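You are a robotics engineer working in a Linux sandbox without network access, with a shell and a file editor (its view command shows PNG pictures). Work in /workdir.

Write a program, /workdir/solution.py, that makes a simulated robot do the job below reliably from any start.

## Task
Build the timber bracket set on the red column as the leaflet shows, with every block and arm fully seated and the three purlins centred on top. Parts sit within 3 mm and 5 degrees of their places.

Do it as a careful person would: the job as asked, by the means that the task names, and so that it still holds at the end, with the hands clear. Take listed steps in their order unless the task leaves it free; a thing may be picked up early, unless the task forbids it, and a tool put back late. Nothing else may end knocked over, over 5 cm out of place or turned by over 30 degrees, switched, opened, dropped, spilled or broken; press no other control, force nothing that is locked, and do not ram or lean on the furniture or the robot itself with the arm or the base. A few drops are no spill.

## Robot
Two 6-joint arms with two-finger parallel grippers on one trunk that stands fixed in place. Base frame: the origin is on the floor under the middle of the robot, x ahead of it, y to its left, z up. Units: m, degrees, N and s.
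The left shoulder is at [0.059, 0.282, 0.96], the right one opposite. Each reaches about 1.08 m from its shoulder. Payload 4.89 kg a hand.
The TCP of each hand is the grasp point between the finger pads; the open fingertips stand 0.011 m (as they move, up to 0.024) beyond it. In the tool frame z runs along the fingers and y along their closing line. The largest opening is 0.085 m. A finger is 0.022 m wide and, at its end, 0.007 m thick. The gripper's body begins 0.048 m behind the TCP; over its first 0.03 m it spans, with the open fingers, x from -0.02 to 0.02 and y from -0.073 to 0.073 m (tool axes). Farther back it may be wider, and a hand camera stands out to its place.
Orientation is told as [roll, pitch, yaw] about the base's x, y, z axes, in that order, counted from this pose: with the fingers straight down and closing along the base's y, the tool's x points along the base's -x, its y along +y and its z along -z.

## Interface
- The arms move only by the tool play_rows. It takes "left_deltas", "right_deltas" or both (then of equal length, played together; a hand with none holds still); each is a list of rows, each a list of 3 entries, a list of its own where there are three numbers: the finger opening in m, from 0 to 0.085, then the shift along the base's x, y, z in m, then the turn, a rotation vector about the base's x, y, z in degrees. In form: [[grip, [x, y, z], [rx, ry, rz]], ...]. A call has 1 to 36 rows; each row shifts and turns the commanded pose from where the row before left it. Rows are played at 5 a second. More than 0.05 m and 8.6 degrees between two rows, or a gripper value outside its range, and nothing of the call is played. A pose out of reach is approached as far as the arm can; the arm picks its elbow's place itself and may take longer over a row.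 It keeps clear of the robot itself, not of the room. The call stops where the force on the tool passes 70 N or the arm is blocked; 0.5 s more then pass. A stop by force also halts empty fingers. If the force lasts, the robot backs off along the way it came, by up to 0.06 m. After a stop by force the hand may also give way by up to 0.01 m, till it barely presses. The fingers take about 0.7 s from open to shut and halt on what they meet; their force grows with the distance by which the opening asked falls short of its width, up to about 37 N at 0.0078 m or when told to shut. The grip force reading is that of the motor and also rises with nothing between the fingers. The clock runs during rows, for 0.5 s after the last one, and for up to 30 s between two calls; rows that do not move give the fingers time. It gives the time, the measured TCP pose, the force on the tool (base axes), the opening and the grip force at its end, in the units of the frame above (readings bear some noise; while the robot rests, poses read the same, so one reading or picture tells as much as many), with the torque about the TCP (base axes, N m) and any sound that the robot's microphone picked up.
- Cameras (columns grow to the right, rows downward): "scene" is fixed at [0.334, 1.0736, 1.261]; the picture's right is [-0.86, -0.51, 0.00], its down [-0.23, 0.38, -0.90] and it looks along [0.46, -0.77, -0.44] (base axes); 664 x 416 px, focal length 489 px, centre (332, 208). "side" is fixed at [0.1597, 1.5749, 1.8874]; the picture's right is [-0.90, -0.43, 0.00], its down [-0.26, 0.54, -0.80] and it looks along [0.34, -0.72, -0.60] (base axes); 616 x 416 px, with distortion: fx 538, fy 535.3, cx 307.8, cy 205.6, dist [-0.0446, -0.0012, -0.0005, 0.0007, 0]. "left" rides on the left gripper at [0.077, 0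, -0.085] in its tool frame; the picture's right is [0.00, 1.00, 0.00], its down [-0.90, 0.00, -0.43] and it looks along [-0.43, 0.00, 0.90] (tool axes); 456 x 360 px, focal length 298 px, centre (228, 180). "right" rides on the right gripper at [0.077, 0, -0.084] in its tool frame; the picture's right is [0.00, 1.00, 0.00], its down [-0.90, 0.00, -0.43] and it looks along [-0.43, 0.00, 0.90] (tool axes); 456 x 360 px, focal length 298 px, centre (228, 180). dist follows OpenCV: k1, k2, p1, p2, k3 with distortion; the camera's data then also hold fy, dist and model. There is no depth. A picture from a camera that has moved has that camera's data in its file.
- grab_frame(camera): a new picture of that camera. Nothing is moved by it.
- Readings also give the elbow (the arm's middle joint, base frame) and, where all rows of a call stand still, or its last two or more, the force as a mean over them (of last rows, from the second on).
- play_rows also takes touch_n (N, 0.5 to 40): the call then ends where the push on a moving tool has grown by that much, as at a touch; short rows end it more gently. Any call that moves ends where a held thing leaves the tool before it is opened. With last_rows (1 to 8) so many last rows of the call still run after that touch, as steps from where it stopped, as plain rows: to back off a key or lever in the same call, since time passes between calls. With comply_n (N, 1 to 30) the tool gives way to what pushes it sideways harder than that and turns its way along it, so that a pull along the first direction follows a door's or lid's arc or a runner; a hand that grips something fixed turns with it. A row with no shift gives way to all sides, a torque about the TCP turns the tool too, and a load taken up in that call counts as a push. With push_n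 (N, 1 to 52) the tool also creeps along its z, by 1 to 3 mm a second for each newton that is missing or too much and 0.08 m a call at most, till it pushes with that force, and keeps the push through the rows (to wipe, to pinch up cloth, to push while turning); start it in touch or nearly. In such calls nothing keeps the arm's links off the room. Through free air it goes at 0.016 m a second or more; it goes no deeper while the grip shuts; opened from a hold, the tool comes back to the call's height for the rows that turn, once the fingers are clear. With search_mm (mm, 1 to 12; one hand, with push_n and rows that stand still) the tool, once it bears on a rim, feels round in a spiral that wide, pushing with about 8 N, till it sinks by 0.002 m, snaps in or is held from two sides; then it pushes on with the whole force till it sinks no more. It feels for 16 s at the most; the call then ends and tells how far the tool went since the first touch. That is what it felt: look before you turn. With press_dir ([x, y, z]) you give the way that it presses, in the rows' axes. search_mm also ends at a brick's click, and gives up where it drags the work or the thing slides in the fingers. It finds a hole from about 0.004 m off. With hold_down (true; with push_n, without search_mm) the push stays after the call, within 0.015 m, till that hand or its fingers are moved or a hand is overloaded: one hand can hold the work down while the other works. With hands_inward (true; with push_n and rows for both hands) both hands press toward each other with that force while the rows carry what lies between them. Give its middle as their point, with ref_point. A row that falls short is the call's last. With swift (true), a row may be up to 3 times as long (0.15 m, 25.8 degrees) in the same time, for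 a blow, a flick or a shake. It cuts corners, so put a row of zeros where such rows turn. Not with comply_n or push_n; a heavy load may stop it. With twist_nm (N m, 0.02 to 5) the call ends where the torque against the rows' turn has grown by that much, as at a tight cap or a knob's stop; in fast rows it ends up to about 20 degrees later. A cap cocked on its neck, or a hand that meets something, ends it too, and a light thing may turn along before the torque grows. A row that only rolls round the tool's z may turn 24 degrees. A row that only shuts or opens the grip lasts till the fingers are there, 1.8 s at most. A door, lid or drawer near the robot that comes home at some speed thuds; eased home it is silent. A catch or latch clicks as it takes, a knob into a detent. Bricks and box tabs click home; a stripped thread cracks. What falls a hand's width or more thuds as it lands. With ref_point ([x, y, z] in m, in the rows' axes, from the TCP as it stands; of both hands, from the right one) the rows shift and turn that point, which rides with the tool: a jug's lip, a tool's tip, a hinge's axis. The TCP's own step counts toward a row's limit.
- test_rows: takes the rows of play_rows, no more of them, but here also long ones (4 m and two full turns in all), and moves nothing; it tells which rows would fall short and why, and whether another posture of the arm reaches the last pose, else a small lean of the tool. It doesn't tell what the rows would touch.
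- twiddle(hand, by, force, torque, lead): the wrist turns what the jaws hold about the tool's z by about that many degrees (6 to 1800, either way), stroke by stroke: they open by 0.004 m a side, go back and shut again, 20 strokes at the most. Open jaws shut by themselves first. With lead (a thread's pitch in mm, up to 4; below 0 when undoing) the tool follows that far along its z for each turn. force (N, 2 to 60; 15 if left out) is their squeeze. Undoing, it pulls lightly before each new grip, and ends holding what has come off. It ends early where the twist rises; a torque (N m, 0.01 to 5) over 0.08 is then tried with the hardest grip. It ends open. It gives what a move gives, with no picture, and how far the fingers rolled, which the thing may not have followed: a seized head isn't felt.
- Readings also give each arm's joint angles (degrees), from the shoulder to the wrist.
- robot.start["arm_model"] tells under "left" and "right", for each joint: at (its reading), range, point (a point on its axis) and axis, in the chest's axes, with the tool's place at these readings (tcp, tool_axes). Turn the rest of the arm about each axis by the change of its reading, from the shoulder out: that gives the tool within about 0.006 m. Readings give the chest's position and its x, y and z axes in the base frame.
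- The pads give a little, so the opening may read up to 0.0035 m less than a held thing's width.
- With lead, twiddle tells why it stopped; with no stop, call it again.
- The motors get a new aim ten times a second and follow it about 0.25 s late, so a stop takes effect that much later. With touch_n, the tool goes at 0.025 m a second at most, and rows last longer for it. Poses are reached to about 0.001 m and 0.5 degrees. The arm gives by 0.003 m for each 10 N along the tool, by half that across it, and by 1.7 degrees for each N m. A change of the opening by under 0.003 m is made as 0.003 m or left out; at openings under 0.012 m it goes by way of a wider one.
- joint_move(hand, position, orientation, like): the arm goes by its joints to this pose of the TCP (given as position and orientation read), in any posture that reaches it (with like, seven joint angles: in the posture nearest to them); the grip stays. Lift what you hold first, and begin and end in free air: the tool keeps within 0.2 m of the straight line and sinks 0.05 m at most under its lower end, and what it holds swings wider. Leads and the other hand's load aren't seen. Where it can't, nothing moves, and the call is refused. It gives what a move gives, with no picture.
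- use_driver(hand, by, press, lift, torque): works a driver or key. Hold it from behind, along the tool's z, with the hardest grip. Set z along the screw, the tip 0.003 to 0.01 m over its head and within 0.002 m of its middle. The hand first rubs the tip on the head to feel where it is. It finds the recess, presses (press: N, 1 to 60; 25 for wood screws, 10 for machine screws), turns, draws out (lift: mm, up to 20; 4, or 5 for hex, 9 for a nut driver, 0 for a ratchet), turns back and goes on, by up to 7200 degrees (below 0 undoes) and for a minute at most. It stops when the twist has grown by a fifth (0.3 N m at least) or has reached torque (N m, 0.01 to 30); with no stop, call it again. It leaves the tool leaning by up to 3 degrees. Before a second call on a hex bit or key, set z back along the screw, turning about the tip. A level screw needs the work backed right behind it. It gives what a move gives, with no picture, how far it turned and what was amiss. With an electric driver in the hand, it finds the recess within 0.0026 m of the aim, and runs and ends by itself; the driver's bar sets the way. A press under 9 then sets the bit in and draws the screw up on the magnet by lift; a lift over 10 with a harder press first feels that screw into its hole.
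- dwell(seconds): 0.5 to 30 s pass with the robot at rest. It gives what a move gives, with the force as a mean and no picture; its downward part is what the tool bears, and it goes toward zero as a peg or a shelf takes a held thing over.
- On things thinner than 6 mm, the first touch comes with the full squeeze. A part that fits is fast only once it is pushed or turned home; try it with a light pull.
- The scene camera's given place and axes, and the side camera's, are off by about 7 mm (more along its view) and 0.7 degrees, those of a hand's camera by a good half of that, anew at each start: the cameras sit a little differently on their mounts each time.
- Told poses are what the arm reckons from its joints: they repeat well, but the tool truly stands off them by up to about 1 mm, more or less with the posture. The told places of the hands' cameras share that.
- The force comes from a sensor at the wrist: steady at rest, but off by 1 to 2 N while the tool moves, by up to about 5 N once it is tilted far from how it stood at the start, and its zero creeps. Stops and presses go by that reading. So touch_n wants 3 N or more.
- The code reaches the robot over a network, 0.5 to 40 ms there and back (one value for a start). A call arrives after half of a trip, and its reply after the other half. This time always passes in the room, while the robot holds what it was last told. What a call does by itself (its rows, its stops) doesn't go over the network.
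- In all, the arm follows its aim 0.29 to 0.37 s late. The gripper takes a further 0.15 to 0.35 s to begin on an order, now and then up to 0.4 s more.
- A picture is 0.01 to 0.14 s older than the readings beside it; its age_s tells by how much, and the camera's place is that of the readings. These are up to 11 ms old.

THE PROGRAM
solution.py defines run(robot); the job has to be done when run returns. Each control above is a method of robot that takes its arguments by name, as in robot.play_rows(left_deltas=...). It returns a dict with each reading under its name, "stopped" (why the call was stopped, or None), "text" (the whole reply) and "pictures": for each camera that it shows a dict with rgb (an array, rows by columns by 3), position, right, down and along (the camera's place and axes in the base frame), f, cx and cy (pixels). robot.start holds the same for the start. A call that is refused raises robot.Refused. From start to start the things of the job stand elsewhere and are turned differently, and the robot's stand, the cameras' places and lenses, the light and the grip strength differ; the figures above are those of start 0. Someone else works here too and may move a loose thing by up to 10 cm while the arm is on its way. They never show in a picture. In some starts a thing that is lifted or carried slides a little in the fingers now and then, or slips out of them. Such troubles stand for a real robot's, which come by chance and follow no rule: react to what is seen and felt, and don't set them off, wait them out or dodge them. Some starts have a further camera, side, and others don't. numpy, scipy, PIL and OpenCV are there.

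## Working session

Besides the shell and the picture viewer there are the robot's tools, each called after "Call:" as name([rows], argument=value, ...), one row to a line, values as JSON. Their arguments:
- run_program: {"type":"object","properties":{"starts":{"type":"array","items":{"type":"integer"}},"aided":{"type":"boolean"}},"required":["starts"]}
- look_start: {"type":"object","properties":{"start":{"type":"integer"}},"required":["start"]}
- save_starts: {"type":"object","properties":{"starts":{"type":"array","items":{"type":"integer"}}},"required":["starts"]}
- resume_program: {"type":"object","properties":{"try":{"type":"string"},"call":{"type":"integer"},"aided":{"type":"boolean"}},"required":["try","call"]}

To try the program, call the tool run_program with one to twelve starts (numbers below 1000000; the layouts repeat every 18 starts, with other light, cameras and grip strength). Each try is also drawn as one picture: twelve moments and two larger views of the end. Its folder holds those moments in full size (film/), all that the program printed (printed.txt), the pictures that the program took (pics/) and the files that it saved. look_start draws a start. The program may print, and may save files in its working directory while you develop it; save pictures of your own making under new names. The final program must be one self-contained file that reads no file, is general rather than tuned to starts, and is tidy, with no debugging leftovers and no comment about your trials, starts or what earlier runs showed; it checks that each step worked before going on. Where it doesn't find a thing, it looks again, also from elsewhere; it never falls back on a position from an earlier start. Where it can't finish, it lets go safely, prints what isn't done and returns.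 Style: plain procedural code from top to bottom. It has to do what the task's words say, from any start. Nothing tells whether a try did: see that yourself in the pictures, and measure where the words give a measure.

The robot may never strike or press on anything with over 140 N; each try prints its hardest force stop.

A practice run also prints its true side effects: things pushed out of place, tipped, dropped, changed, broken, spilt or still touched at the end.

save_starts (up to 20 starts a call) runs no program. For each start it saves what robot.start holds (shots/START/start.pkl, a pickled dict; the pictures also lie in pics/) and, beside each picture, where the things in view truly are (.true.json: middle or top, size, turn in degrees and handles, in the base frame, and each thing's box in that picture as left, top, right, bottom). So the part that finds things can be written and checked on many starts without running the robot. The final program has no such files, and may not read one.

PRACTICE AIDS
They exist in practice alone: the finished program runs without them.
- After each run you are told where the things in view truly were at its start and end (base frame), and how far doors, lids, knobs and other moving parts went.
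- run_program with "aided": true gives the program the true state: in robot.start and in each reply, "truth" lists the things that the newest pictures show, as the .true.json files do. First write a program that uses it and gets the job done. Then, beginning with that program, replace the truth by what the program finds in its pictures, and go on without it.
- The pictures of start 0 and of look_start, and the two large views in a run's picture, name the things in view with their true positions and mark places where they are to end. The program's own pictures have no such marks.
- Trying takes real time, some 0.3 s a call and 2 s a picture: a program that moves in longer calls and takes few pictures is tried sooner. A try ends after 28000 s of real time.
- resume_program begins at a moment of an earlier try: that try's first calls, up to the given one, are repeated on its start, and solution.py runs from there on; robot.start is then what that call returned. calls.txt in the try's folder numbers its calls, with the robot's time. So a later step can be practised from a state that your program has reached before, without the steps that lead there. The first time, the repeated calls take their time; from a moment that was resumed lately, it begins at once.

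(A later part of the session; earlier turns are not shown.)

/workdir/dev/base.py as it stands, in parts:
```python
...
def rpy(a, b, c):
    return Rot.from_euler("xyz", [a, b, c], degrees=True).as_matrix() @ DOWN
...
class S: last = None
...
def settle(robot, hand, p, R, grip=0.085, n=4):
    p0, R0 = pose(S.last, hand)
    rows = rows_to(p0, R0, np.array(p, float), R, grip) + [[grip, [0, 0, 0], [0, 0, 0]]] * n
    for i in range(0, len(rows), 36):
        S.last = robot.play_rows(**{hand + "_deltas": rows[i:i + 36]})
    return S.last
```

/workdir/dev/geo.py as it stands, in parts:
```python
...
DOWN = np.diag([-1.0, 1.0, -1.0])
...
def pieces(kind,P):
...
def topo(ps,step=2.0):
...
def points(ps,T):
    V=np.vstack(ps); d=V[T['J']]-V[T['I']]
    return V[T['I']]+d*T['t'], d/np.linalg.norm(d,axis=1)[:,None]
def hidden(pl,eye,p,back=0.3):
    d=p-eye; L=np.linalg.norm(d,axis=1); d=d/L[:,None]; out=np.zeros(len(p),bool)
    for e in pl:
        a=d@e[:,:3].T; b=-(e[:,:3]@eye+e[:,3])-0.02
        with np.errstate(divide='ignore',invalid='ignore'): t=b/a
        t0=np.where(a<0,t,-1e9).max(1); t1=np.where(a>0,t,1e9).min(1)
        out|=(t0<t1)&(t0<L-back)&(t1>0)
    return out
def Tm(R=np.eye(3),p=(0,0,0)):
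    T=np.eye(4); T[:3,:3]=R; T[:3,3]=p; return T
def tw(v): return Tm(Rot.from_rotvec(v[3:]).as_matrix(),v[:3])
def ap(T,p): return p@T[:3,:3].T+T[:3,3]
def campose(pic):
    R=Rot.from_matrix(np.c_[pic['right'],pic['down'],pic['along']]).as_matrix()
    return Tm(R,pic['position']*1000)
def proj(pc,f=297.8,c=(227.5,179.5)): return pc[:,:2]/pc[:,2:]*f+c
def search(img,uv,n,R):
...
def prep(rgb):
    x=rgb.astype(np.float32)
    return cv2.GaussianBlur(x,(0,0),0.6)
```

```bash
cd /workdir/dev; cat > q.py <<'EOF'
from geo import *
np.set_printoptions(precision=2,suppress=True,linewidth=200)
sh=pickle.load(open('geo.pkl','rb')); P,O,E,K,intr=pickle.load(open('fit.pkl','rb'))
for hand in ('left','right'):
    A=[];b=[];ks=[];Ts=[]
    for k,(tag,h,r,pic) in enumerate(sh):
        if h!=hand: continue
        T=Tm(Rot.from_euler('xyz',r[h+'_orientation'],degrees=True).as_matrix()@DOWN,np.array(r[h+'_position'])*1000)
        A.append(np.c_[T[:3,:3],np.eye(3)]); b.append(campose(pic)[:3,3]-T[:3,3]); ks.append(k); Ts.append(T)
    x=np.linalg.lstsq(np.vstack(A),np.concatenate(b),rcond=None)[0]; print(hand,x)
    for k,a,bb,T in list(zip(ks,A,b,Ts))[:24]: print(k,T[:3,3],sh[k][2][hand+'_orientation'],bb-a@x,K[k,:3],np.degrees(K[k,3:]))
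EOF
python3 q.py
```

```text
left [ 76.78   0.03 -84.7   -0.26  -1.26  -0.86]
0 [774.1 137.2 930.2] [-0.1, -0.2, -0.1] [0.03 0.35 0.03] [ 0.09 -0.17  0.22] [-0.02  0.    0.02]
1 [789.7 109.5 930.5] [0.1, -0.3, 60.1] [-0.05  0.06 -0.03] [ 0.05 -0.11  0.06] [ 0.02 -0.    0.  ]
2 [820.1 110.3 930.6] [0.0, 0.3, 119.9] [-0.07 -0.06  0.06] [-0.02  0.19 -0.08] [ 0.01  0.01 -0.02]
3 [801.  144.7 848.9] [0.1, -0.2, 119.9] [-0.07  0.01  0.03] [ 0.3  -0.07  0.09] [-0.    0.09 -0.02]
4 [808.6 143.1 849.8] [0.0, 0.2, 60.2] [ 0.29  0.11 -0.1 ] [-0.23 -0.1   0.18] [-0.    0.01  0.01]
5 [813.8 137.  849.6] [-0.1, 0.2, 0.2] [ 0.04 -0.05 -0.1 ] [-0.1   0.08  0.09] [ 0.    0.01 -0.  ]
6 [809.  129.7 849.3] [0.1, -0.2, -60.2] [-0.13 -0.06  0.03] [0.07 0.24 0.07] [-0.06  0.03 -0.01]
7 [801.  129.6 849.5] [-0.2, -0.1, -120.0] [ 0.32 -0.1  -0.1 ] [-0.07  0.33 -0.02] [-0.11  0.06 -0.01]
8 [820.5 163.2 930. ] [0.0, 0.0, -120.0] [-0.05  0.18  0.17] [ 0.03 -0.13 -0.06] [-0.    0.01  0.  ]
9 [789.3 164.2 930.6] [0.1, 0.0, -60.1] [ 0.14  0.16 -0.03] [ 0.    0.09 -0.12] [ 0.02 -0.   -0.03]
10 [773.3 168.3 853.9] [0.1, -34.5, -45.0] [-0.09 -0.22  0.45] [ 0.28  0.1  -0.3 ] [-0.03  0.11  0.03]
11 [761.  137.2 853.4] [-0.5, -34.3, 0.2] [-0.09  0.18 -0.04] [ 0.26 -0.03  0.01] [-0.05  0.03 -0.01]
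12 [773.6 105.6 853.2] [0.2, -34.4, 44.7] [ 0.11 -0.03  0.05] [0.07 0.04 0.03] [-0.04  0.05  0.  ]
13 [684.2 101.4 832.8] [0.1, -14.6, -79.6] [-0.06 -0.09  0.05] [ 0.1   0.03 -0.13] [-0.07  0.06  0.02]
14 [676.7  96.5 832.1] [-0.1, -14.6, -40.1] [0.01 0.22 0.35] [ 0.16 -0.07 -0.24] [-0.04  0.05  0.01]
15 [673.6  88.6 832.7] [0.2, -14.2, -0.3] [ 0.17 -0.57  0.09] [-0.06  0.27 -0.05] [-0.03  0.04  0.02]
16 [676.7  79.6 831.5] [-0.1, -14.5, 40.1] [-0.15  0.06  0.29] [0.15 0.13 0.04] [-0.05  0.05 -0.  ]
17 [685.2  74.4 832.1] [-0.1, -14.6, 80.2] [-0.19 -0.22 -0.05] [0.24 0.05 0.03] [-0.03  0.09 -0.02]
18 [796.2 517.6 855.1] [0.1, -14.7, -79.7] [-0.1  -0.23 -0.08] [0.01 0.03 0.24] [-0.03  0.03  0.01]
19 [775.5 505.6 855.4] [-0.1, -14.6, -40.4] [-0.32  0.24 -0.05] [-0.   -0.35 -0.1 ] [ 0.01 -0.02  0.02]
20 [768.1 485.3 854.7] [0.3, -14.2, 0.1] [ 0.16  0.04 -0.01] [-0.15 -0.07 -0.26] [ 0.01 -0.03 -0.01]
21 [776.2 463.6 855.5] [-0.2, -14.7, 40.1] [-0.09  0.09 -0.18] [ 0.15  0.03 -0.1 ] [ 0.    0.01 -0.01]
22 [794.8 453.1 854.6] [-0.1, -14.7, 80.1] [-0.11 -0.04  0.02] [0.24 0.06 0.11] [-0.01  0.06  0.02]
23 [790.4 451.7 855.1] [0.0, -14.7, -79.9] [ 0.12  0.18 -0.08] [-0.04 -0.02 -0.04] [-0.03  0.01  0.  ]
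right [ 77.55   0.05 -80.2    0.09  -0.72   4.7 ]
43 [713.6 -64.  794.6] [0.2, -9.8, -109.8] [0.12 0.1  0.07] [-0.08 -0.13  0.15] [ 0.01  0.07 -0.  ]
44 [725.5 -63.1 794.6] [-0.1, -9.3, -55.1] [-0.14 -0.08  0.18] [-0.1  -0.14 -0.05] [-0.02  0.05 -0.02]
45 [730.6 -53.8 794.6] [0.0, -9.6, 0.0] [-0.05 -0.12 -0.05] [-0.22 -0.36 -0.01] [0.03 0.02 0.  ]
46 [724.8 -42.7 794.6] [0.2, -9.6, 54.9] [-0.12 -0.24 -0.15] [-0.21 -0.01  0.09] [ 0.03  0.03 -0.02]
47 [714.  -40.9 794.6] [-0.3, -9.5, 110.1] [-0.08  0.04 -0.  ] [-0.05 -0.34 -0.1 ] [0.04 0.07 0.02]
48 [ 674.4 -208.9  794.1] [-0.2, -9.6, -110.2] [-0.41  0.22  0.05] [ 0.28 -0.39  0.09] [ 0.    0.05 -0.05]
49 [ 684.7 -208.6  794.5] [-0.2, -9.4, -54.7] [ 0.33  0.   -0.16] [ 0.09 -0.17  0.29] [0.04 0.06 0.01]
50 [ 690.2 -198.5  794.1] [-0.1, -9.3, -0.1] [0.1  0.08 0.08] [ 0.17 -0.21 -0.14] [0.03 0.01 0.01]
51 [ 685.7 -188.   794.1] [0.4, -9.8, 54.8] [0.11 0.02 0.27] [-0.11 -0.19 -0.16] [-0.01 -0.01 -0.02]
52 [ 674.1 -186.5  794.3] [-0.3, -9.6, 110.3] [-0.02  0.04 -0.04] [ 0.02  0.02 -0.13] [0.01 0.   0.01]
53 [ 841.9 -193.2  826.3] [0.0, -9.5, -110.0] [ 0.08  0.13 -0.4 ] [-0.11  0.07  0.14] [-0.01  0.04 -0.01]
54 [ 839.4 -193.2  824.5] [-0.1, -9.4, -55.1] [ 0.33 -0.08 -0.16] [-0.2   0.11  0.  ] [0.03 0.03 0.02]
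55 [ 839.7 -194.9  824.3] [-0.2, -9.6, 0.1] [ 0.05 -0.15  0.25] [-0.19  0.2   0.02] [0.01 0.02 0.03]
56 [ 840.3 -196.6  824.9] [0.3, -9.3, 55.0] [-0.27  0.04  0.09] [ 0.03  0.16 -0.08] [0.02 0.02 0.01]
57 [ 841.2 -196.4  825.6] [0.0, -9.6, 109.9] [-0.02  0.01 -0.05] [-0.14  0.23 -0.1 ] [ 0.01  0.06 -0.01]
```

```bash
cd /workdir; cat dev/base.py > solution.py; cat >> solution.py <<'EOF'
def run(robot):
    S.last = robot.start
    log = []
    Z = [0, 0, 0]
    cmd = np.zeros(6)
    def note(tag):
        pic = robot.grab_frame(camera="left")["pictures"]["left"]
        log.append((tag, cmd.copy(), {k: v for k, v in S.last.items() if k != "pictures"}, pic))
    def step(tag, d, still=2, lift=0, **kw):
        d = np.array(d, float)
        cmd[:] += d
        up = [[0.085, [0, 0, lift / 1000], Z]] if lift else []
        S.last = robot.play_rows(left_deltas=up + [[0.085, ((d[:3] - [0, 0, lift]) / 1000).tolist(), d[3:].tolist()]] + [[0.085, Z, Z]] * still, **kw)
        note(tag)
    settle(robot, "left", [0.82, 0.16, 0.87], rpy(0, 0, 0))
    step("zero", np.zeros(6))
    for i in range(8): step("plain", [0.3, 0, 0, 0, 0, 0.15])
    for i in range(7): step("touch", [-0.3, 0, 0, 0, 0, -0.15], touch_n=8)
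    for i in range(7): step("comply", [0.3, 0, 0, 0, 0, 0.15], comply_n=10)
    for i in range(8): step("land", [-0.3, 0, 0, 0, 0, -0.15], still=4, lift=8)
    for i in range(3): step("down", [0, 0, -8.3, 0, 0, 0], still=4)
    cmd[:] = 0
    for i in range(8):
        try:
            S.last = robot.joint_move(hand="left", position=[0.82 + cmd[0] / 1000, 0.16, 0.87], orientation=[0, 0, cmd[5]])
            note("joint")
        except robot.Refused as e:
            print(e)
        cmd[:] += [0.3, 0, 0, 0, 0, 0.15]
    pickle.dump(log, open("log.pkl", "wb"))
EOF
cat > dev/truecam.py <<'EOF'
from geo import *
P,O,E,K,intr=pickle.load(open('fit.pkl','rb'))
kinds=['column','cap','short','crossing','xblock','xblock','block','long','short','beam','block','block','block','purlin','lpurlin']
def W(o): return Tm(Rot.from_rotvec([0,0,o[2]]).as_matrix(),(o[0],o[1],740))
mod={}
for kd in set(kinds):
    ps=pieces(kd,P); T=topo(ps,1.5); mod[kd]=(T,*points(ps,T))
fm=np.zeros((360,456),np.uint8)
for poly in ([(0,360),(0,315),(10,310),(60,255),(100,222),(132,222),(138,270),(100,360)],[(456,360),(456,315),(446,310),(396,255),(356,222),(328,222),(324,270),(360,360)]): cv2.fillPoly(fm,[np.array(poly)],1)
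def solve(pic,hand):
    C=campose(pic)@tw(E[hand]); img=prep(pic['rgb'])
    for R in (4,3,2,2,2):
        A=[];b=[];ww=[]
        for j in (0,2,3,12,11,14):
            T,p,d=mod[kinds[j]]; M=np.linalg.inv(C)@W(O[j]); eye=np.linalg.inv(M)[:3,3]
            f1=((eye-p)*T['n1']).sum(1)>0; f2=((eye-p)*T['n2']).sum(1)>0
            pc=ap(M,p); uv=proj(pc)
            ok=(pc[:,2]>30)&(uv>6).all(1)&(uv<[450,354]).all(1)&(f1|f2)&~(T['smooth']&(f1==f2))&(p[:,2]>2)
            ok[ok]=fm[uv[ok,1].astype(int),uv[ok,0].astype(int)]==0
            ok[ok]=~hidden(T['planes'],eye,p[ok])
            if ok.sum()<10: continue
            uv=uv[ok]; t=proj(ap(M,p[ok]+d[ok]*.1))-uv; t/=np.linalg.norm(t,axis=1)[:,None]; n=np.c_[t[:,1],-t[:,0]]
            r,mag=search(img,uv,n,R); ww.append(np.minimum(mag/15,1)**2*np.maximum(0,1-(r/R)**2)**2/(1+(r/(R/4))**2))
            A.append(np.array([((proj(ap(np.linalg.inv(tw(e*1e-5))@M,p[ok]))-uv)*n).sum(1)/1e-5 for e in np.eye(6)]).T); b.append(r)
        A=np.vstack(A);b=np.concatenate(b);w=np.concatenate(ww)
        C=C@tw(np.linalg.solve(A.T@(A*w[:,None]),A.T@(w*b)))
    return C
if __name__=='__main__':
    import sys
    L=pickle.load(open(sys.argv[1],'rb')); X=None
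    f=lambda v,n=2:' '.join(f'{x:5.{n}f}' for x in v)
    for t,c,r,pic in L:
        C=solve(pic,'left'); T=Tm(Rot.from_euler('xyz',r['left_orientation'],degrees=True).as_matrix()@DOWN,np.array(r['left_position'])*1000)
        if X is None: X=np.linalg.inv(C)@T; X2=np.linalg.inv(campose(pic))@T
        G=C@X; G2=campose(pic)@X2; o=[820,160,870]
        print(f'{t:6}',f(c[[0,1,2,5]]),'|read',f(T[:3,3]-o,1),f(r['left_orientation'][2:],1),'|told',f(G2[:3,3]-o,1),'|seen',f(G[:3,3]-o),f(Rot.from_matrix(G[:3,:3]@DOWN).as_euler('xyz',degrees=True)),r['clock'])
EOF
```

```text
(no output)
```

Call:
run_program(starts=[0])

```text
start 0: the program ran to its end; ended at 56 s after 85 calls; force stops 0; side effects: none; picture: runs/007_start0/film.png
truly, at the start (base frame, m): large cap block middle [0.966, 0.535, 0.759], turned 172.0 degrees; short bracket arm middle [0.927, 0.287, 0.758], turned 158.0 degrees; crossing bracket arm middle [0.687, 0.088, 0.758], turned 131.0 degrees; cross slotted block middle [0.75, -0.254, 0.751], turned 112.0 degrees; cross slotted block middle [0.718, -0.053, 0.751], turned -73.0 degrees; bearing block middle [0.674, -0.119, 0.751], turned -169.0 degrees; bearing block middle [0.996, -0.245, 0.751], turned 137.0 degrees; long bracket arm middle [0.796, 0.419, 0.759], turned 5.0 degrees; short bracket arm middle [0.981, 0.015, 0.758], turned -16.0 degrees; short bracket arm middle [0.841, -0.195, 0.758], turned 115.0 degrees; beaked cross beam middle [0.801, 0.485, 0.755], turned 1.0 degrees; bearing block middle [0.678, -0.198, 0.751], turned 111.0 degrees; bearing block middle [0.803, -0.059, 0.751], turned 31.0 degrees; bearing block middle [0.817, 0.007, 0.751], turned -120.0 degrees; bearing block middle [0.933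, 0.106, 0.751], turned 163.0 degrees; bearing block middle [0.888, -0.32, 0.751], turned -128.0 degrees
truly, at the end (base frame, m): large cap block middle [0.966, 0.535, 0.759], turned 172.0 degrees; short bracket arm middle [0.927, 0.287, 0.758], turned 158.0 degrees; crossing bracket arm middle [0.687, 0.088, 0.758], turned 131.0 degrees; cross slotted block middle [0.75, -0.254, 0.751], turned 112.0 degrees; cross slotted block middle [0.718, -0.053, 0.751], turned -73.0 degrees; bearing block middle [0.674, -0.119, 0.751], turned -169.0 degrees; bearing block middle [0.996, -0.245, 0.751], turned 137.0 degrees; long bracket arm middle [0.796, 0.419, 0.759], turned 5.0 degrees; short bracket arm middle [0.981, 0.015, 0.758], turned -16.0 degrees; short bracket arm middle [0.841, -0.195, 0.758], turned 115.0 degrees; beaked cross beam middle [0.801, 0.485, 0.755], turned 1.0 degrees; bearing block middle [0.678, -0.198, 0.751], turned 111.0 degrees; bearing block middle [0.803, -0.059, 0.751], turned 31.0 degrees; bearing block middle [0.817, 0.007, 0.751], turned -120.0 degrees; bearing block middle [0.933, 0.106, 0.751], turned 163.0 degrees; bearing block middle [0.888, -0.32, 0.751], turned -128.0 degrees
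```

```bash
cd /workdir; d=$(ls -d runs/* | tail -1); cd dev; python3 truecam.py ../$d/log.pkl
```

```text
zero    0.00  0.00  0.00  0.00 |read   0.2   0.3   0.1   0.0 |told   0.2   0.3   0.1 |seen  0.20  0.30  0.10 -0.00  0.00  0.00 4.2
plain   0.30  0.00  0.00  0.15 |read   0.2   0.3   0.1   0.0 |told   0.2   0.3   0.1 |seen  0.20  0.30  0.10 -0.00 -0.01 -0.00 5.4
plain   0.60  0.00  0.00  0.30 |read   0.2   0.2   0.1   0.5 |told   0.1   0.4   0.0 |seen  0.20  0.29  0.07 -0.01 -0.02  0.51 6.6
plain   0.90  0.00  0.00  0.45 |read   0.2   0.3   0.1   0.5 |told   0.1   0.4   0.0 |seen  0.19  0.31  0.08 -0.02 -0.02  0.51 7.8
plain   1.20  0.00  0.00  0.60 |read   0.9   0.8   0.1   0.5 |told   1.0   0.8  -0.0 |seen  1.04  0.82  0.06 -0.01 -0.01  0.51 8.9
plain   1.50  0.00  0.00  0.75 |read   0.9   0.8   0.1   0.5 |told   1.0   0.8  -0.0 |seen  1.04  0.81  0.11 -0.01 -0.02  0.51 10.1
plain   1.80  0.00  0.00  0.90 |read   0.9   0.8   0.1   1.0 |told   1.2   1.0   0.1 |seen  1.03  0.81  0.10 -0.02 -0.02  1.00 11.3
plain   2.10  0.00  0.00  1.05 |read   2.4   0.4   0.1   1.0 |told   2.4   0.5  -0.0 |seen  2.37  0.43  0.11 -0.01  0.00  1.01 12.5
plain   2.40  0.00  0.00  1.20 |read   2.4   0.4   0.2   1.0 |told   2.4   0.5  -0.0 |seen  2.43  0.46  0.12 -0.02 -0.00  1.01 13.7
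touch   2.10  0.00  0.00  1.05 |read   2.4   0.4   0.2   1.0 |told   2.4   0.5  -0.0 |seen  2.42  0.45  0.12 -0.02  0.00  1.01 14.9
touch   1.80  0.00  0.00  0.90 |read   1.8  -0.1   0.2   1.0 |told   1.3   0.0   0.2 |seen  1.53 -0.12  0.17 -0.01 -0.01  1.01 16.1
touch   1.50  0.00  0.00  0.75 |read   1.1   0.5   0.2   1.0 |told   1.0   0.8   0.1 |seen  1.02  0.79  0.15 -0.02 -0.02  1.00 17.3
touch   1.20  0.00  0.00  0.60 |read   1.0   0.5   0.2   0.5 |told   0.9   1.0   0.1 |seen  0.98  0.73  0.15 -0.02 -0.01  0.51 18.5
touch   0.90  0.00  0.00  0.45 |read   1.0   0.5   0.2   0.5 |told   0.9   1.0   0.1 |seen  0.99  0.74  0.15 -0.02 -0.01  0.51 19.7
touch   0.60  0.00  0.00  0.30 |read   0.2   0.0   0.1   0.5 |told  -0.0   0.2   0.2 |seen  0.16  0.17  0.17 -0.02 -0.02  0.51 20.9
touch   0.30  0.00  0.00  0.15 |read   0.2   0.0   0.1  -0.1 |told   0.0   0.3   0.2 |seen  0.19  0.15  0.15 -0.00  0.00 -0.01 22.1
comply  0.60  0.00  0.00  0.30 |read   0.2   0.0   0.1   0.5 |told   0.2   0.4   0.2 |seen  0.18  0.15  0.15 -0.02 -0.02  0.52 23.2
comply  0.90  0.00  0.00  0.45 |read   0.2   0.0   0.1   0.5 |told   0.1   0.4   0.2 |seen  0.19  0.14  0.16 -0.01 -0.01  0.51 24.4
comply  1.20  0.00  0.00  0.60 |read   1.0   0.7   0.3   0.5 |told   0.8   0.7   0.1 |seen  1.01  0.62  0.17 -0.01 -0.00  0.51 25.6
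comply  1.50  0.00  0.00  0.75 |read   1.0   0.7   0.3   0.5 |told   0.8   0.7   0.1 |seen  1.02  0.63  0.18 -0.01 -0.01  0.51 26.8
comply  1.80  0.00  0.00  0.90 |read   1.0   0.7   0.3   1.0 |told   1.0   0.8   0.2 |seen  1.00  0.63  0.19 -0.02 -0.02  1.00 28.0
comply  2.10  0.00  0.00  1.05 |read   2.3   0.2   0.2   1.0 |told   2.4   0.4   0.2 |seen  2.32  0.24  0.20 -0.03  0.00  1.00 29.2
comply  2.40  0.00  0.00  1.20 |read   2.3   0.2   0.2   1.0 |told   2.4   0.4   0.2 |seen  2.41  0.24  0.20 -0.02  0.00  1.01 30.4
land    2.10  0.00  0.00  1.05 |read   1.8   0.3   0.2   1.0 |told   1.9   0.5   0.1 |seen  1.90  0.37  0.14 -0.02 -0.01  1.00 32.2
land    1.80  0.00  0.00  0.90 |read   1.8   0.3   0.4   1.0 |told   1.6   0.3   0.2 |seen  1.62  0.39  0.25 -0.03 -0.02  1.01 34.0
land    1.50  0.00  0.00  0.75 |read   1.7   0.3   0.4   1.0 |told   1.6   0.3   0.2 |seen  1.57  0.34  0.23 -0.03 -0.02  1.00 35.8
land    1.20  0.00  0.00  0.60 |read   1.6   0.2   0.2   0.5 |told   1.4   0.2  -0.0 |seen  1.45  0.29  0.11 -0.04 -0.01  0.51 37.5
land    0.90  0.00  0.00  0.45 |read   0.7   0.1   0.3   0.5 |told   0.7   0.4  -0.0 |seen  0.75  0.28  0.10 -0.01 -0.00  0.50 39.3
land    0.60  0.00  0.00  0.30 |read   0.5   0.1   0.6   0.5 |told   0.5   0.4   0.3 |seen  0.48  0.31  0.35 -0.02 -0.01  0.50 41.1
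land    0.30  0.00  0.00  0.15 |read   0.3   0.0   0.6   0.0 |told   0.2   0.3   0.4 |seen  0.24  0.31  0.35 -0.03 -0.02  0.00 42.9
land   -0.00  0.00  0.00 -0.00 |read   0.3   0.1   0.2   0.0 |told  -0.1   0.2   0.1 |seen  0.13  0.21  0.12 -0.00  0.04  0.00 44.7
down   -0.00  0.00 -8.30 -0.00 |read   0.2   0.3  -8.2   0.0 |told  -0.0   0.4  -8.3 |seen  0.12  0.11 -8.38  0.00  0.02  0.01 46.3
down   -0.00  0.00 -16.60 -0.00 |read   0.0   0.4 -16.3   0.0 |told  -0.2   0.6 -16.4 |seen -0.12  0.42 -16.40 -0.01  0.01  0.00 47.9
down   -0.00  0.00 -24.90 -0.00 |read   0.1   0.4 -24.7   0.0 |told  -0.1   0.3 -24.8 |seen -0.05  0.35 -24.67  0.01  0.04  0.01 49.5
joint   0.00  0.00  0.00  0.00 |read   0.3   0.4  -0.2   0.0 |told   0.1   0.5  -0.2 |seen  0.18  0.40  0.20 -0.04 -0.08 -0.01 50.3
joint   0.30  0.00  0.00  0.15 |read   0.2   0.4  -0.1   0.0 |told   0.1   0.5  -0.1 |seen  0.22  0.40 -0.07 -0.00  0.06  0.01 51.1
joint   0.60  0.00  0.00  0.30 |read   0.6  -0.5   0.2   0.5 |told   0.4  -0.4  -0.2 |seen  0.50 -0.46 -0.09 -0.02  0.01  0.50 51.9
joint   0.90  0.00  0.00  0.45 |read   0.7  -0.5   0.1   0.5 |told   0.4  -0.4  -0.2 |seen  0.57 -0.44 -0.07 -0.02 -0.01  0.51 52.7
joint   1.20  0.00  0.00  0.60 |read   1.6   0.2   0.0   0.5 |told   1.3   0.2  -0.1 |seen  1.48  0.12 -0.12 -0.03  0.02  0.51 53.5
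joint   1.50  0.00  0.00  0.75 |read   1.7   0.2   0.0   0.5 |told   1.5   0.2  -0.1 |seen  1.50  0.07 -0.07 -0.03 -0.01  0.51 54.3
joint   1.80  0.00  0.00  0.90 |read   1.7   0.2   0.0   0.9 |told   1.4   0.2  -0.1 |seen  1.49  0.01 -0.05 -0.02  0.02  1.00 55.1
joint   2.10  0.00  0.00  1.05 |read   1.7   0.2   0.0   1.0 |told   1.4   0.2  -0.1 |seen  1.49  0.02 -0.05 -0.02  0.01  1.00 55.9
```

```bash
cd /workdir; cat dev/base.py > solution.py; cat >> solution.py <<'EOF'
def run(robot):
    S.last = robot.start
    log = []
    cmd = np.zeros(6)
    rng = np.random.default_rng(1)
    def play(tag, rows, still=4, **kw):
        rows = [np.array(d, float) for d in rows] + [np.zeros(6)] * still
        cmd[:] += np.sum(rows, 0)
        S.last = robot.play_rows(left_deltas=[[0.085, (d[:3] / 1000).tolist(), d[3:].tolist()] for d in rows], **kw)
        if tag:
            pic = robot.grab_frame(camera="left")["pictures"]["left"]
            log.append((tag, cmd.copy(), {k: v for k, v in S.last.items() if k != "pictures"}, pic))
    def delta():
        return np.r_[rng.uniform(-.6, .6, 2), 0, 0, 0, rng.uniform(-.5, .5)] - cmd
    settle(robot, "left", [0.82, 0.16, 0.87], rpy(0, 0, 0))
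    play("zero", [np.zeros(6)])
    z = np.eye(6)[2]
    for i in range(10): play("updown", [8 * z, delta() - 8 * z])
    for i in range(10): play("upfirst", [delta() + 20 * z, -20 * z])
    w = np.array([0, 0, 8, 0, 0, 5])
    for i in range(10): play("twist", [w, delta() - w])
    w = np.array([5, 3, 0, 0, 0, 0])
    for i in range(10): play("side", [w, delta() - w])
    for i in range(10):
        d = delta()
        play("slow", [10 * z, 0 * z, 0 * z] + [(d - 10 * z) / 7] * 7)
    for i in range(6): play("purez", [10 * z, 0 * z, 0 * z] + [-2 * z] * 5)
    pickle.dump(log, open("log.pkl", "wb"))
EOF
cd dev; python3 - <<'EOF'
s=open('truecam.py').read()
s=s[:s.index("        print(f'{t:6}'")]+"""        g=np.r_[G[:3,3]-o,Rot.from_matrix(G[:3,:3]@DOWN).as_euler('xyz',degrees=True)]
        U=np.array([[.842,.539],[.539,-.842]])
        print(f'{t:7}',f(c[[0,1,5]]),'|err',f((g-c)[[0,1,2,5]]),'|uv cmd',f(U@c[:2]),'|uv',f(U@g[:2]),f(g[5:]),'|read-seen',f((T[:3,3]-G[:3,3])))
"""
open('truecam.py','w').write(s)
EOF
```

```text
(no output)
```

Call:
run_program(starts=[0])

```text
start 0: the program ran to its end; ended at 128 s after 115 calls; force stops 0; side effects: none; picture: runs/008_start0/film.png
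truly, at the start (base frame, m): large cap block middle [0.966, 0.535, 0.759], turned 172.0 degrees; short bracket arm middle [0.927, 0.287, 0.758], turned 158.0 degrees; crossing bracket arm middle [0.687, 0.088, 0.758], turned 131.0 degrees; cross slotted block middle [0.75, -0.254, 0.751], turned 112.0 degrees; cross slotted block middle [0.718, -0.053, 0.751], turned -73.0 degrees; bearing block middle [0.674, -0.119, 0.751], turned -169.0 degrees; bearing block middle [0.996, -0.245, 0.751], turned 137.0 degrees; long bracket arm middle [0.796, 0.419, 0.759], turned 5.0 degrees; short bracket arm middle [0.981, 0.015, 0.758], turned -16.0 degrees; short bracket arm middle [0.841, -0.195, 0.758], turned 115.0 degrees; beaked cross beam middle [0.801, 0.485, 0.755], turned 1.0 degrees; bearing block middle [0.678, -0.198, 0.751], turned 111.0 degrees; bearing block middle [0.803, -0.059, 0.751], turned 31.0 degrees; bearing block middle [0.817, 0.007, 0.751], turned -120.0 degrees; bearing block middle [0.933, 0.106, 0.751], turned 163.0 degrees; bearing block middle [0.888, -0.32, 0.751], turned -128.0 degrees
truly, at the end (base frame, m): large cap block middle [0.966, 0.535, 0.759], turned 172.0 degrees; short bracket arm middle [0.927, 0.287, 0.758], turned 158.0 degrees; crossing bracket arm middle [0.687, 0.088, 0.758], turned 131.0 degrees; cross slotted block middle [0.75, -0.254, 0.751], turned 112.0 degrees; cross slotted block middle [0.718, -0.053, 0.751], turned -73.0 degrees; bearing block middle [0.674, -0.119, 0.751], turned -169.0 degrees; bearing block middle [0.996, -0.245, 0.751], turned 137.0 degrees; long bracket arm middle [0.796, 0.419, 0.759], turned 5.0 degrees; short bracket arm middle [0.981, 0.015, 0.758], turned -16.0 degrees; short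 bracket arm middle [0.841, -0.195, 0.758], turned 115.0 degrees; beaked cross beam middle [0.801, 0.485, 0.755], turned 1.0 degrees; bearing block middle [0.678, -0.198, 0.751], turned 111.0 degrees; bearing block middle [0.803, -0.059, 0.751], turned 31.0 degrees; bearing block middle [0.817, 0.007, 0.751], turned -120.0 degrees; bearing block middle [0.933, 0.106, 0.751], turned 163.0 degrees; bearing block middle [0.888, -0.32, 0.751], turned -128.0 degrees
```

```bash
cd /workdir; d=$(ls -d runs/* | tail -1); cd dev; python3 truecam.py ../$d/log.pkl
```

```text
zero     0.00  0.00  0.00 |err  0.20  0.30  0.10 -0.00 |uv cmd  0.00  0.00 |uv  0.33 -0.14 -0.00 |read-seen -0.00  0.00  0.00
updown   0.01  0.54 -0.36 |err -0.47  0.60  0.28 -0.12 |uv cmd  0.30 -0.45 |uv  0.23 -1.21 -0.47 |read-seen  0.06  0.06  0.22
updown   0.54 -0.23 -0.08 |err -0.31  0.44  0.22  0.09 |uv cmd  0.33  0.48 |uv  0.31 -0.05  0.02 |read-seen  0.17 -0.11 -0.02
updown   0.39 -0.11  0.05 |err -0.26  0.26  0.12 -0.03 |uv cmd  0.27  0.30 |uv  0.19 -0.05  0.02 |read-seen  0.07 -0.05 -0.02
updown  -0.57  0.30  0.04 |err -0.09  0.68  0.24 -0.01 |uv cmd -0.31 -0.56 |uv -0.03 -1.18  0.03 |read-seen  0.06  0.12 -0.04
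updown  -0.20  0.35 -0.20 |err -0.61  0.56  0.32  0.23 |uv cmd  0.01 -0.40 |uv -0.20 -1.20  0.03 |read-seen  0.11  0.09 -0.02
updown  -0.06 -0.44 -0.10 |err -0.28  0.27  0.41  0.13 |uv cmd -0.28  0.34 |uv -0.38 -0.04  0.03 |read-seen  0.04 -0.13 -0.11
updown  -0.36 -0.29  0.25 |err -0.19  0.09  0.27 -0.22 |uv cmd -0.45  0.05 |uv -0.56 -0.12  0.03 |read-seen -0.06 -0.10 -0.07
updown  -0.26 -0.02  0.48 |err -0.47 -0.22  0.31  0.05 |uv cmd -0.23 -0.13 |uv -0.75 -0.19  0.53 |read-seen  0.03 -0.06 -0.11
updown   0.55  0.27  0.04 |err -0.32  0.16  0.36 -0.03 |uv cmd  0.61  0.07 |uv  0.43 -0.24  0.01 |read-seen  0.17 -0.13  0.14
updown  -0.27 -0.41  0.47 |err -0.48  0.20  0.16  0.06 |uv cmd -0.44  0.20 |uv -0.74 -0.23  0.53 |read-seen  0.05  0.00 -0.06
upfirst  0.02 -0.46  0.12 |err -0.06  0.49  0.36 -0.09 |uv cmd -0.23  0.40 |uv -0.02 -0.04  0.03 |read-seen  0.04 -0.23 -0.16
upfirst  0.33  0.14  0.42 |err -0.29  0.23  0.36  0.11 |uv cmd  0.35  0.06 |uv  0.23 -0.29  0.53 |read-seen  0.06 -0.26 -0.16
upfirst -0.55  0.03 -0.04 |err -0.11  0.37  0.48  0.07 |uv cmd -0.45 -0.33 |uv -0.34 -0.70  0.03 |read-seen  0.17 -0.11 -0.08
upfirst -0.53  0.17  0.35 |err -0.05  0.17  0.39  0.18 |uv cmd -0.35 -0.43 |uv -0.31 -0.59  0.54 |read-seen  0.18 -0.13 -0.09
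upfirst  0.11 -0.29  0.34 |err -0.41  0.64  0.23  0.20 |uv cmd -0.06  0.30 |uv -0.06 -0.46  0.54 |read-seen  0.30 -0.15 -0.03
upfirst  0.01  0.01  0.25 |err -0.40  0.40  0.01  0.28 |uv cmd  0.02 -0.00 |uv -0.11 -0.56  0.53 |read-seen  0.19 -0.11 -0.11
upfirst -0.42  0.38  0.18 |err -0.48  0.70  0.12 -0.14 |uv cmd -0.15 -0.55 |uv -0.18 -1.40  0.04 |read-seen -0.10 -0.09  0.08
upfirst  0.34 -0.37  0.30 |err -0.33  0.39  0.31  0.24 |uv cmd  0.09  0.50 |uv  0.03 -0.01  0.55 |read-seen  0.08 -0.02 -0.01
upfirst -0.37 -0.50  0.36 |err -0.39 -0.11  0.49  0.19 |uv cmd -0.58  0.22 |uv -0.97  0.11  0.54 |read-seen -0.04  0.01 -0.09
upfirst  0.43  0.45 -0.03 |err -0.19  0.41  0.48  0.07 |uv cmd  0.61 -0.15 |uv  0.67 -0.60  0.04 |read-seen  0.26 -0.06  0.12
twist   -0.27 -0.59  0.15 |err -0.32 -0.06  0.16  0.12 |uv cmd -0.55  0.35 |uv -0.85  0.23  0.26 |read-seen  0.09  0.05  0.14
twist    0.26  0.40 -0.22 |err -0.65  0.37  0.15  0.23 |uv cmd  0.44 -0.20 |uv  0.09 -0.86  0.01 |read-seen  0.39  0.03  0.05
twist   -0.34  0.17  0.31 |err -0.23  0.60  0.23  0.23 |uv cmd -0.20 -0.32 |uv -0.07 -0.96  0.54 |read-seen  0.38 -0.07  0.07
twist    0.56 -0.42 -0.02 |err -0.50  0.31  0.13  0.03 |uv cmd  0.24  0.65 |uv -0.01  0.13  0.01 |read-seen  0.14 -0.19  0.17
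twist    0.47 -0.09  0.09 |err -0.33 -0.02 -0.01 -0.10 |uv cmd  0.35  0.33 |uv  0.06  0.17 -0.01 |read-seen  0.16 -0.29  0.21
twist   -0.57  0.21  0.42 |err -0.07  0.50  0.14  0.35 |uv cmd -0.37 -0.48 |uv -0.16 -0.94  0.77 |read-seen  0.04  0.10  0.06
twist    0.39  0.46  0.16 |err -0.30  0.73  0.44  0.19 |uv cmd  0.58 -0.18 |uv  0.72 -0.96  0.35 |read-seen  0.01  0.10  0.06
twist   -0.31  0.32 -0.29 |err -0.62  0.31  0.54  0.12 |uv cmd -0.08 -0.44 |uv -0.44 -1.03 -0.17 |read-seen  0.22  0.07  0.06
twist    0.40 -0.52  0.33 |err -0.51  0.39  0.43  0.11 |uv cmd  0.05  0.66 |uv -0.17  0.05  0.44 |read-seen  0.02  0.13  0.07
twist   -0.40 -0.15 -0.18 |err -0.37  0.82  0.42 -0.08 |uv cmd -0.42 -0.09 |uv -0.29 -0.98 -0.27 |read-seen  0.07  0.03 -0.22
side     0.23 -0.39 -0.10 |err  0.10  0.85  0.36 -0.17 |uv cmd -0.01  0.45 |uv  0.52 -0.21 -0.27 |read-seen  0.08 -0.06  0.14
side    -0.59 -0.29 -0.08 |err  0.31  0.37  0.53 -0.19 |uv cmd -0.65 -0.08 |uv -0.19 -0.23 -0.27 |read-seen  0.08  0.01 -0.13
side    -0.47  0.16 -0.12 |err -0.25  0.28 -0.01 -0.15 |uv cmd -0.31 -0.39 |uv -0.37 -0.76 -0.27 |read-seen  0.12 -0.04 -0.09
side     0.27  0.18 -0.07 |err -0.32  0.62  0.21 -0.20 |uv cmd  0.33 -0.01 |uv  0.40 -0.70 -0.26 |read-seen -0.16  0.09 -0.01
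side     0.44  0.16  0.31 |err -0.14  0.90  0.31 -0.08 |uv cmd  0.46  0.10 |uv  0.82 -0.73  0.23 |read-seen -0.10  0.15 -0.01
side    -0.19  0.05 -0.30 |err -0.42  0.52  0.35  0.02 |uv cmd -0.13 -0.15 |uv -0.20 -0.81 -0.28 |read-seen -0.09  0.02  0.05
side     0.60 -0.31 -0.24 |err -0.00  0.81  0.19 -0.04 |uv cmd  0.34  0.58 |uv  0.77 -0.10 -0.29 |read-seen  0.01 -0.20  0.01
side    -0.51 -0.29  0.26 |err  0.12  0.48  0.11 -0.06 |uv cmd -0.59 -0.03 |uv -0.23 -0.38  0.20 |read-seen  0.30 -0.09 -0.11
side     0.24 -0.45 -0.12 |err -0.58  0.86  0.22  0.31 |uv cmd -0.04  0.50 |uv -0.07 -0.54  0.19 |read-seen  0.25 -0.12 -0.12
side    -0.09  0.20 -0.04 |err -0.21  0.45  0.16  0.24 |uv cmd  0.03 -0.22 |uv  0.09 -0.70  0.19 |read-seen  0.20 -0.04 -0.16
slow     0.10  0.41  0.23 |err -0.38  0.12  0.40 -0.03 |uv cmd  0.31 -0.29 |uv  0.05 -0.59  0.19 |read-seen  0.28 -0.02 -0.10
slow    -0.16 -0.06 -0.13 |err -0.27  0.46  0.73  0.32 |uv cmd -0.17 -0.04 |uv -0.15 -0.57  0.19 |read-seen  0.13  0.00 -0.13
slow    -0.47 -0.36 -0.22 |err  0.28 -0.00  0.83 -0.09 |uv cmd -0.59  0.05 |uv -0.36  0.20 -0.30 |read-seen  0.09 -0.04  0.07
slow    -0.22 -0.22  0.08 |err -0.26 -0.30  1.17  0.12 |uv cmd -0.31  0.07 |uv -0.69  0.18  0.20 |read-seen  0.19  0.03  0.03
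slow     0.57  0.33  0.29 |err -0.30 -0.34  1.48 -0.10 |uv cmd  0.65  0.03 |uv  0.22  0.15  0.19 |read-seen  0.14 -0.09 -0.08
slow     0.31  0.12  0.42 |err  0.52  0.37  1.56 -0.23 |uv cmd  0.32  0.07 |uv  0.96  0.04  0.19 |read-seen  0.07 -0.18 -0.06
slow     0.23  0.00 -0.42 |err  0.46  0.39  1.62  0.11 |uv cmd  0.19  0.12 |uv  0.79  0.05 -0.31 |read-seen  0.11 -0.09 -0.12
slow    -0.01 -0.34 -0.37 |err  0.43  0.64  1.95  0.06 |uv cmd -0.20  0.28 |uv  0.51 -0.03 -0.30 |read-seen  0.09 -0.10 -0.05
slow     0.01  0.34 -0.20 |err  0.40  0.92  2.00 -0.09 |uv cmd  0.19 -0.28 |uv  1.02 -0.85 -0.30 |read-seen -0.11  0.04 -0.00
slow     0.32  0.03 -0.35 |err  0.01  1.18  1.94  0.04 |uv cmd  0.29  0.15 |uv  0.93 -0.84 -0.31 |read-seen -0.13 -0.01  0.06
purez    0.32  0.03 -0.35 |err -0.04  1.13  2.02  0.05 |uv cmd  0.29  0.15 |uv  0.86 -0.82 -0.30 |read-seen -0.08  0.04 -0.02
purez    0.32  0.03 -0.35 |err -0.10  1.06  2.25  0.04 |uv cmd  0.29  0.15 |uv  0.77 -0.80 -0.31 |read-seen -0.12  0.01  0.05
purez    0.32  0.03 -0.35 |err -0.23  1.07  2.53  0.05 |uv cmd  0.29  0.15 |uv  0.67 -0.87 -0.30 |read-seen -0.09  0.00 -0.03
purez    0.32  0.03 -0.35 |err -0.27  1.01  2.15  0.05 |uv cmd  0.29  0.15 |uv  0.60 -0.85 -0.30 |read-seen -0.05 -0.04 -0.05
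purez    0.32  0.03 -0.35 |err -0.10  1.04  2.39  0.05 |uv cmd  0.29  0.15 |uv  0.76 -0.78 -0.30 |read-seen -0.12  0.03  0.01
purez    0.32  0.03 -0.35 |err -0.17  0.98  2.33  0.05 |uv cmd  0.29  0.15 |uv  0.68 -0.77 -0.30 |read-seen -0.16 -0.01 -0.03
```

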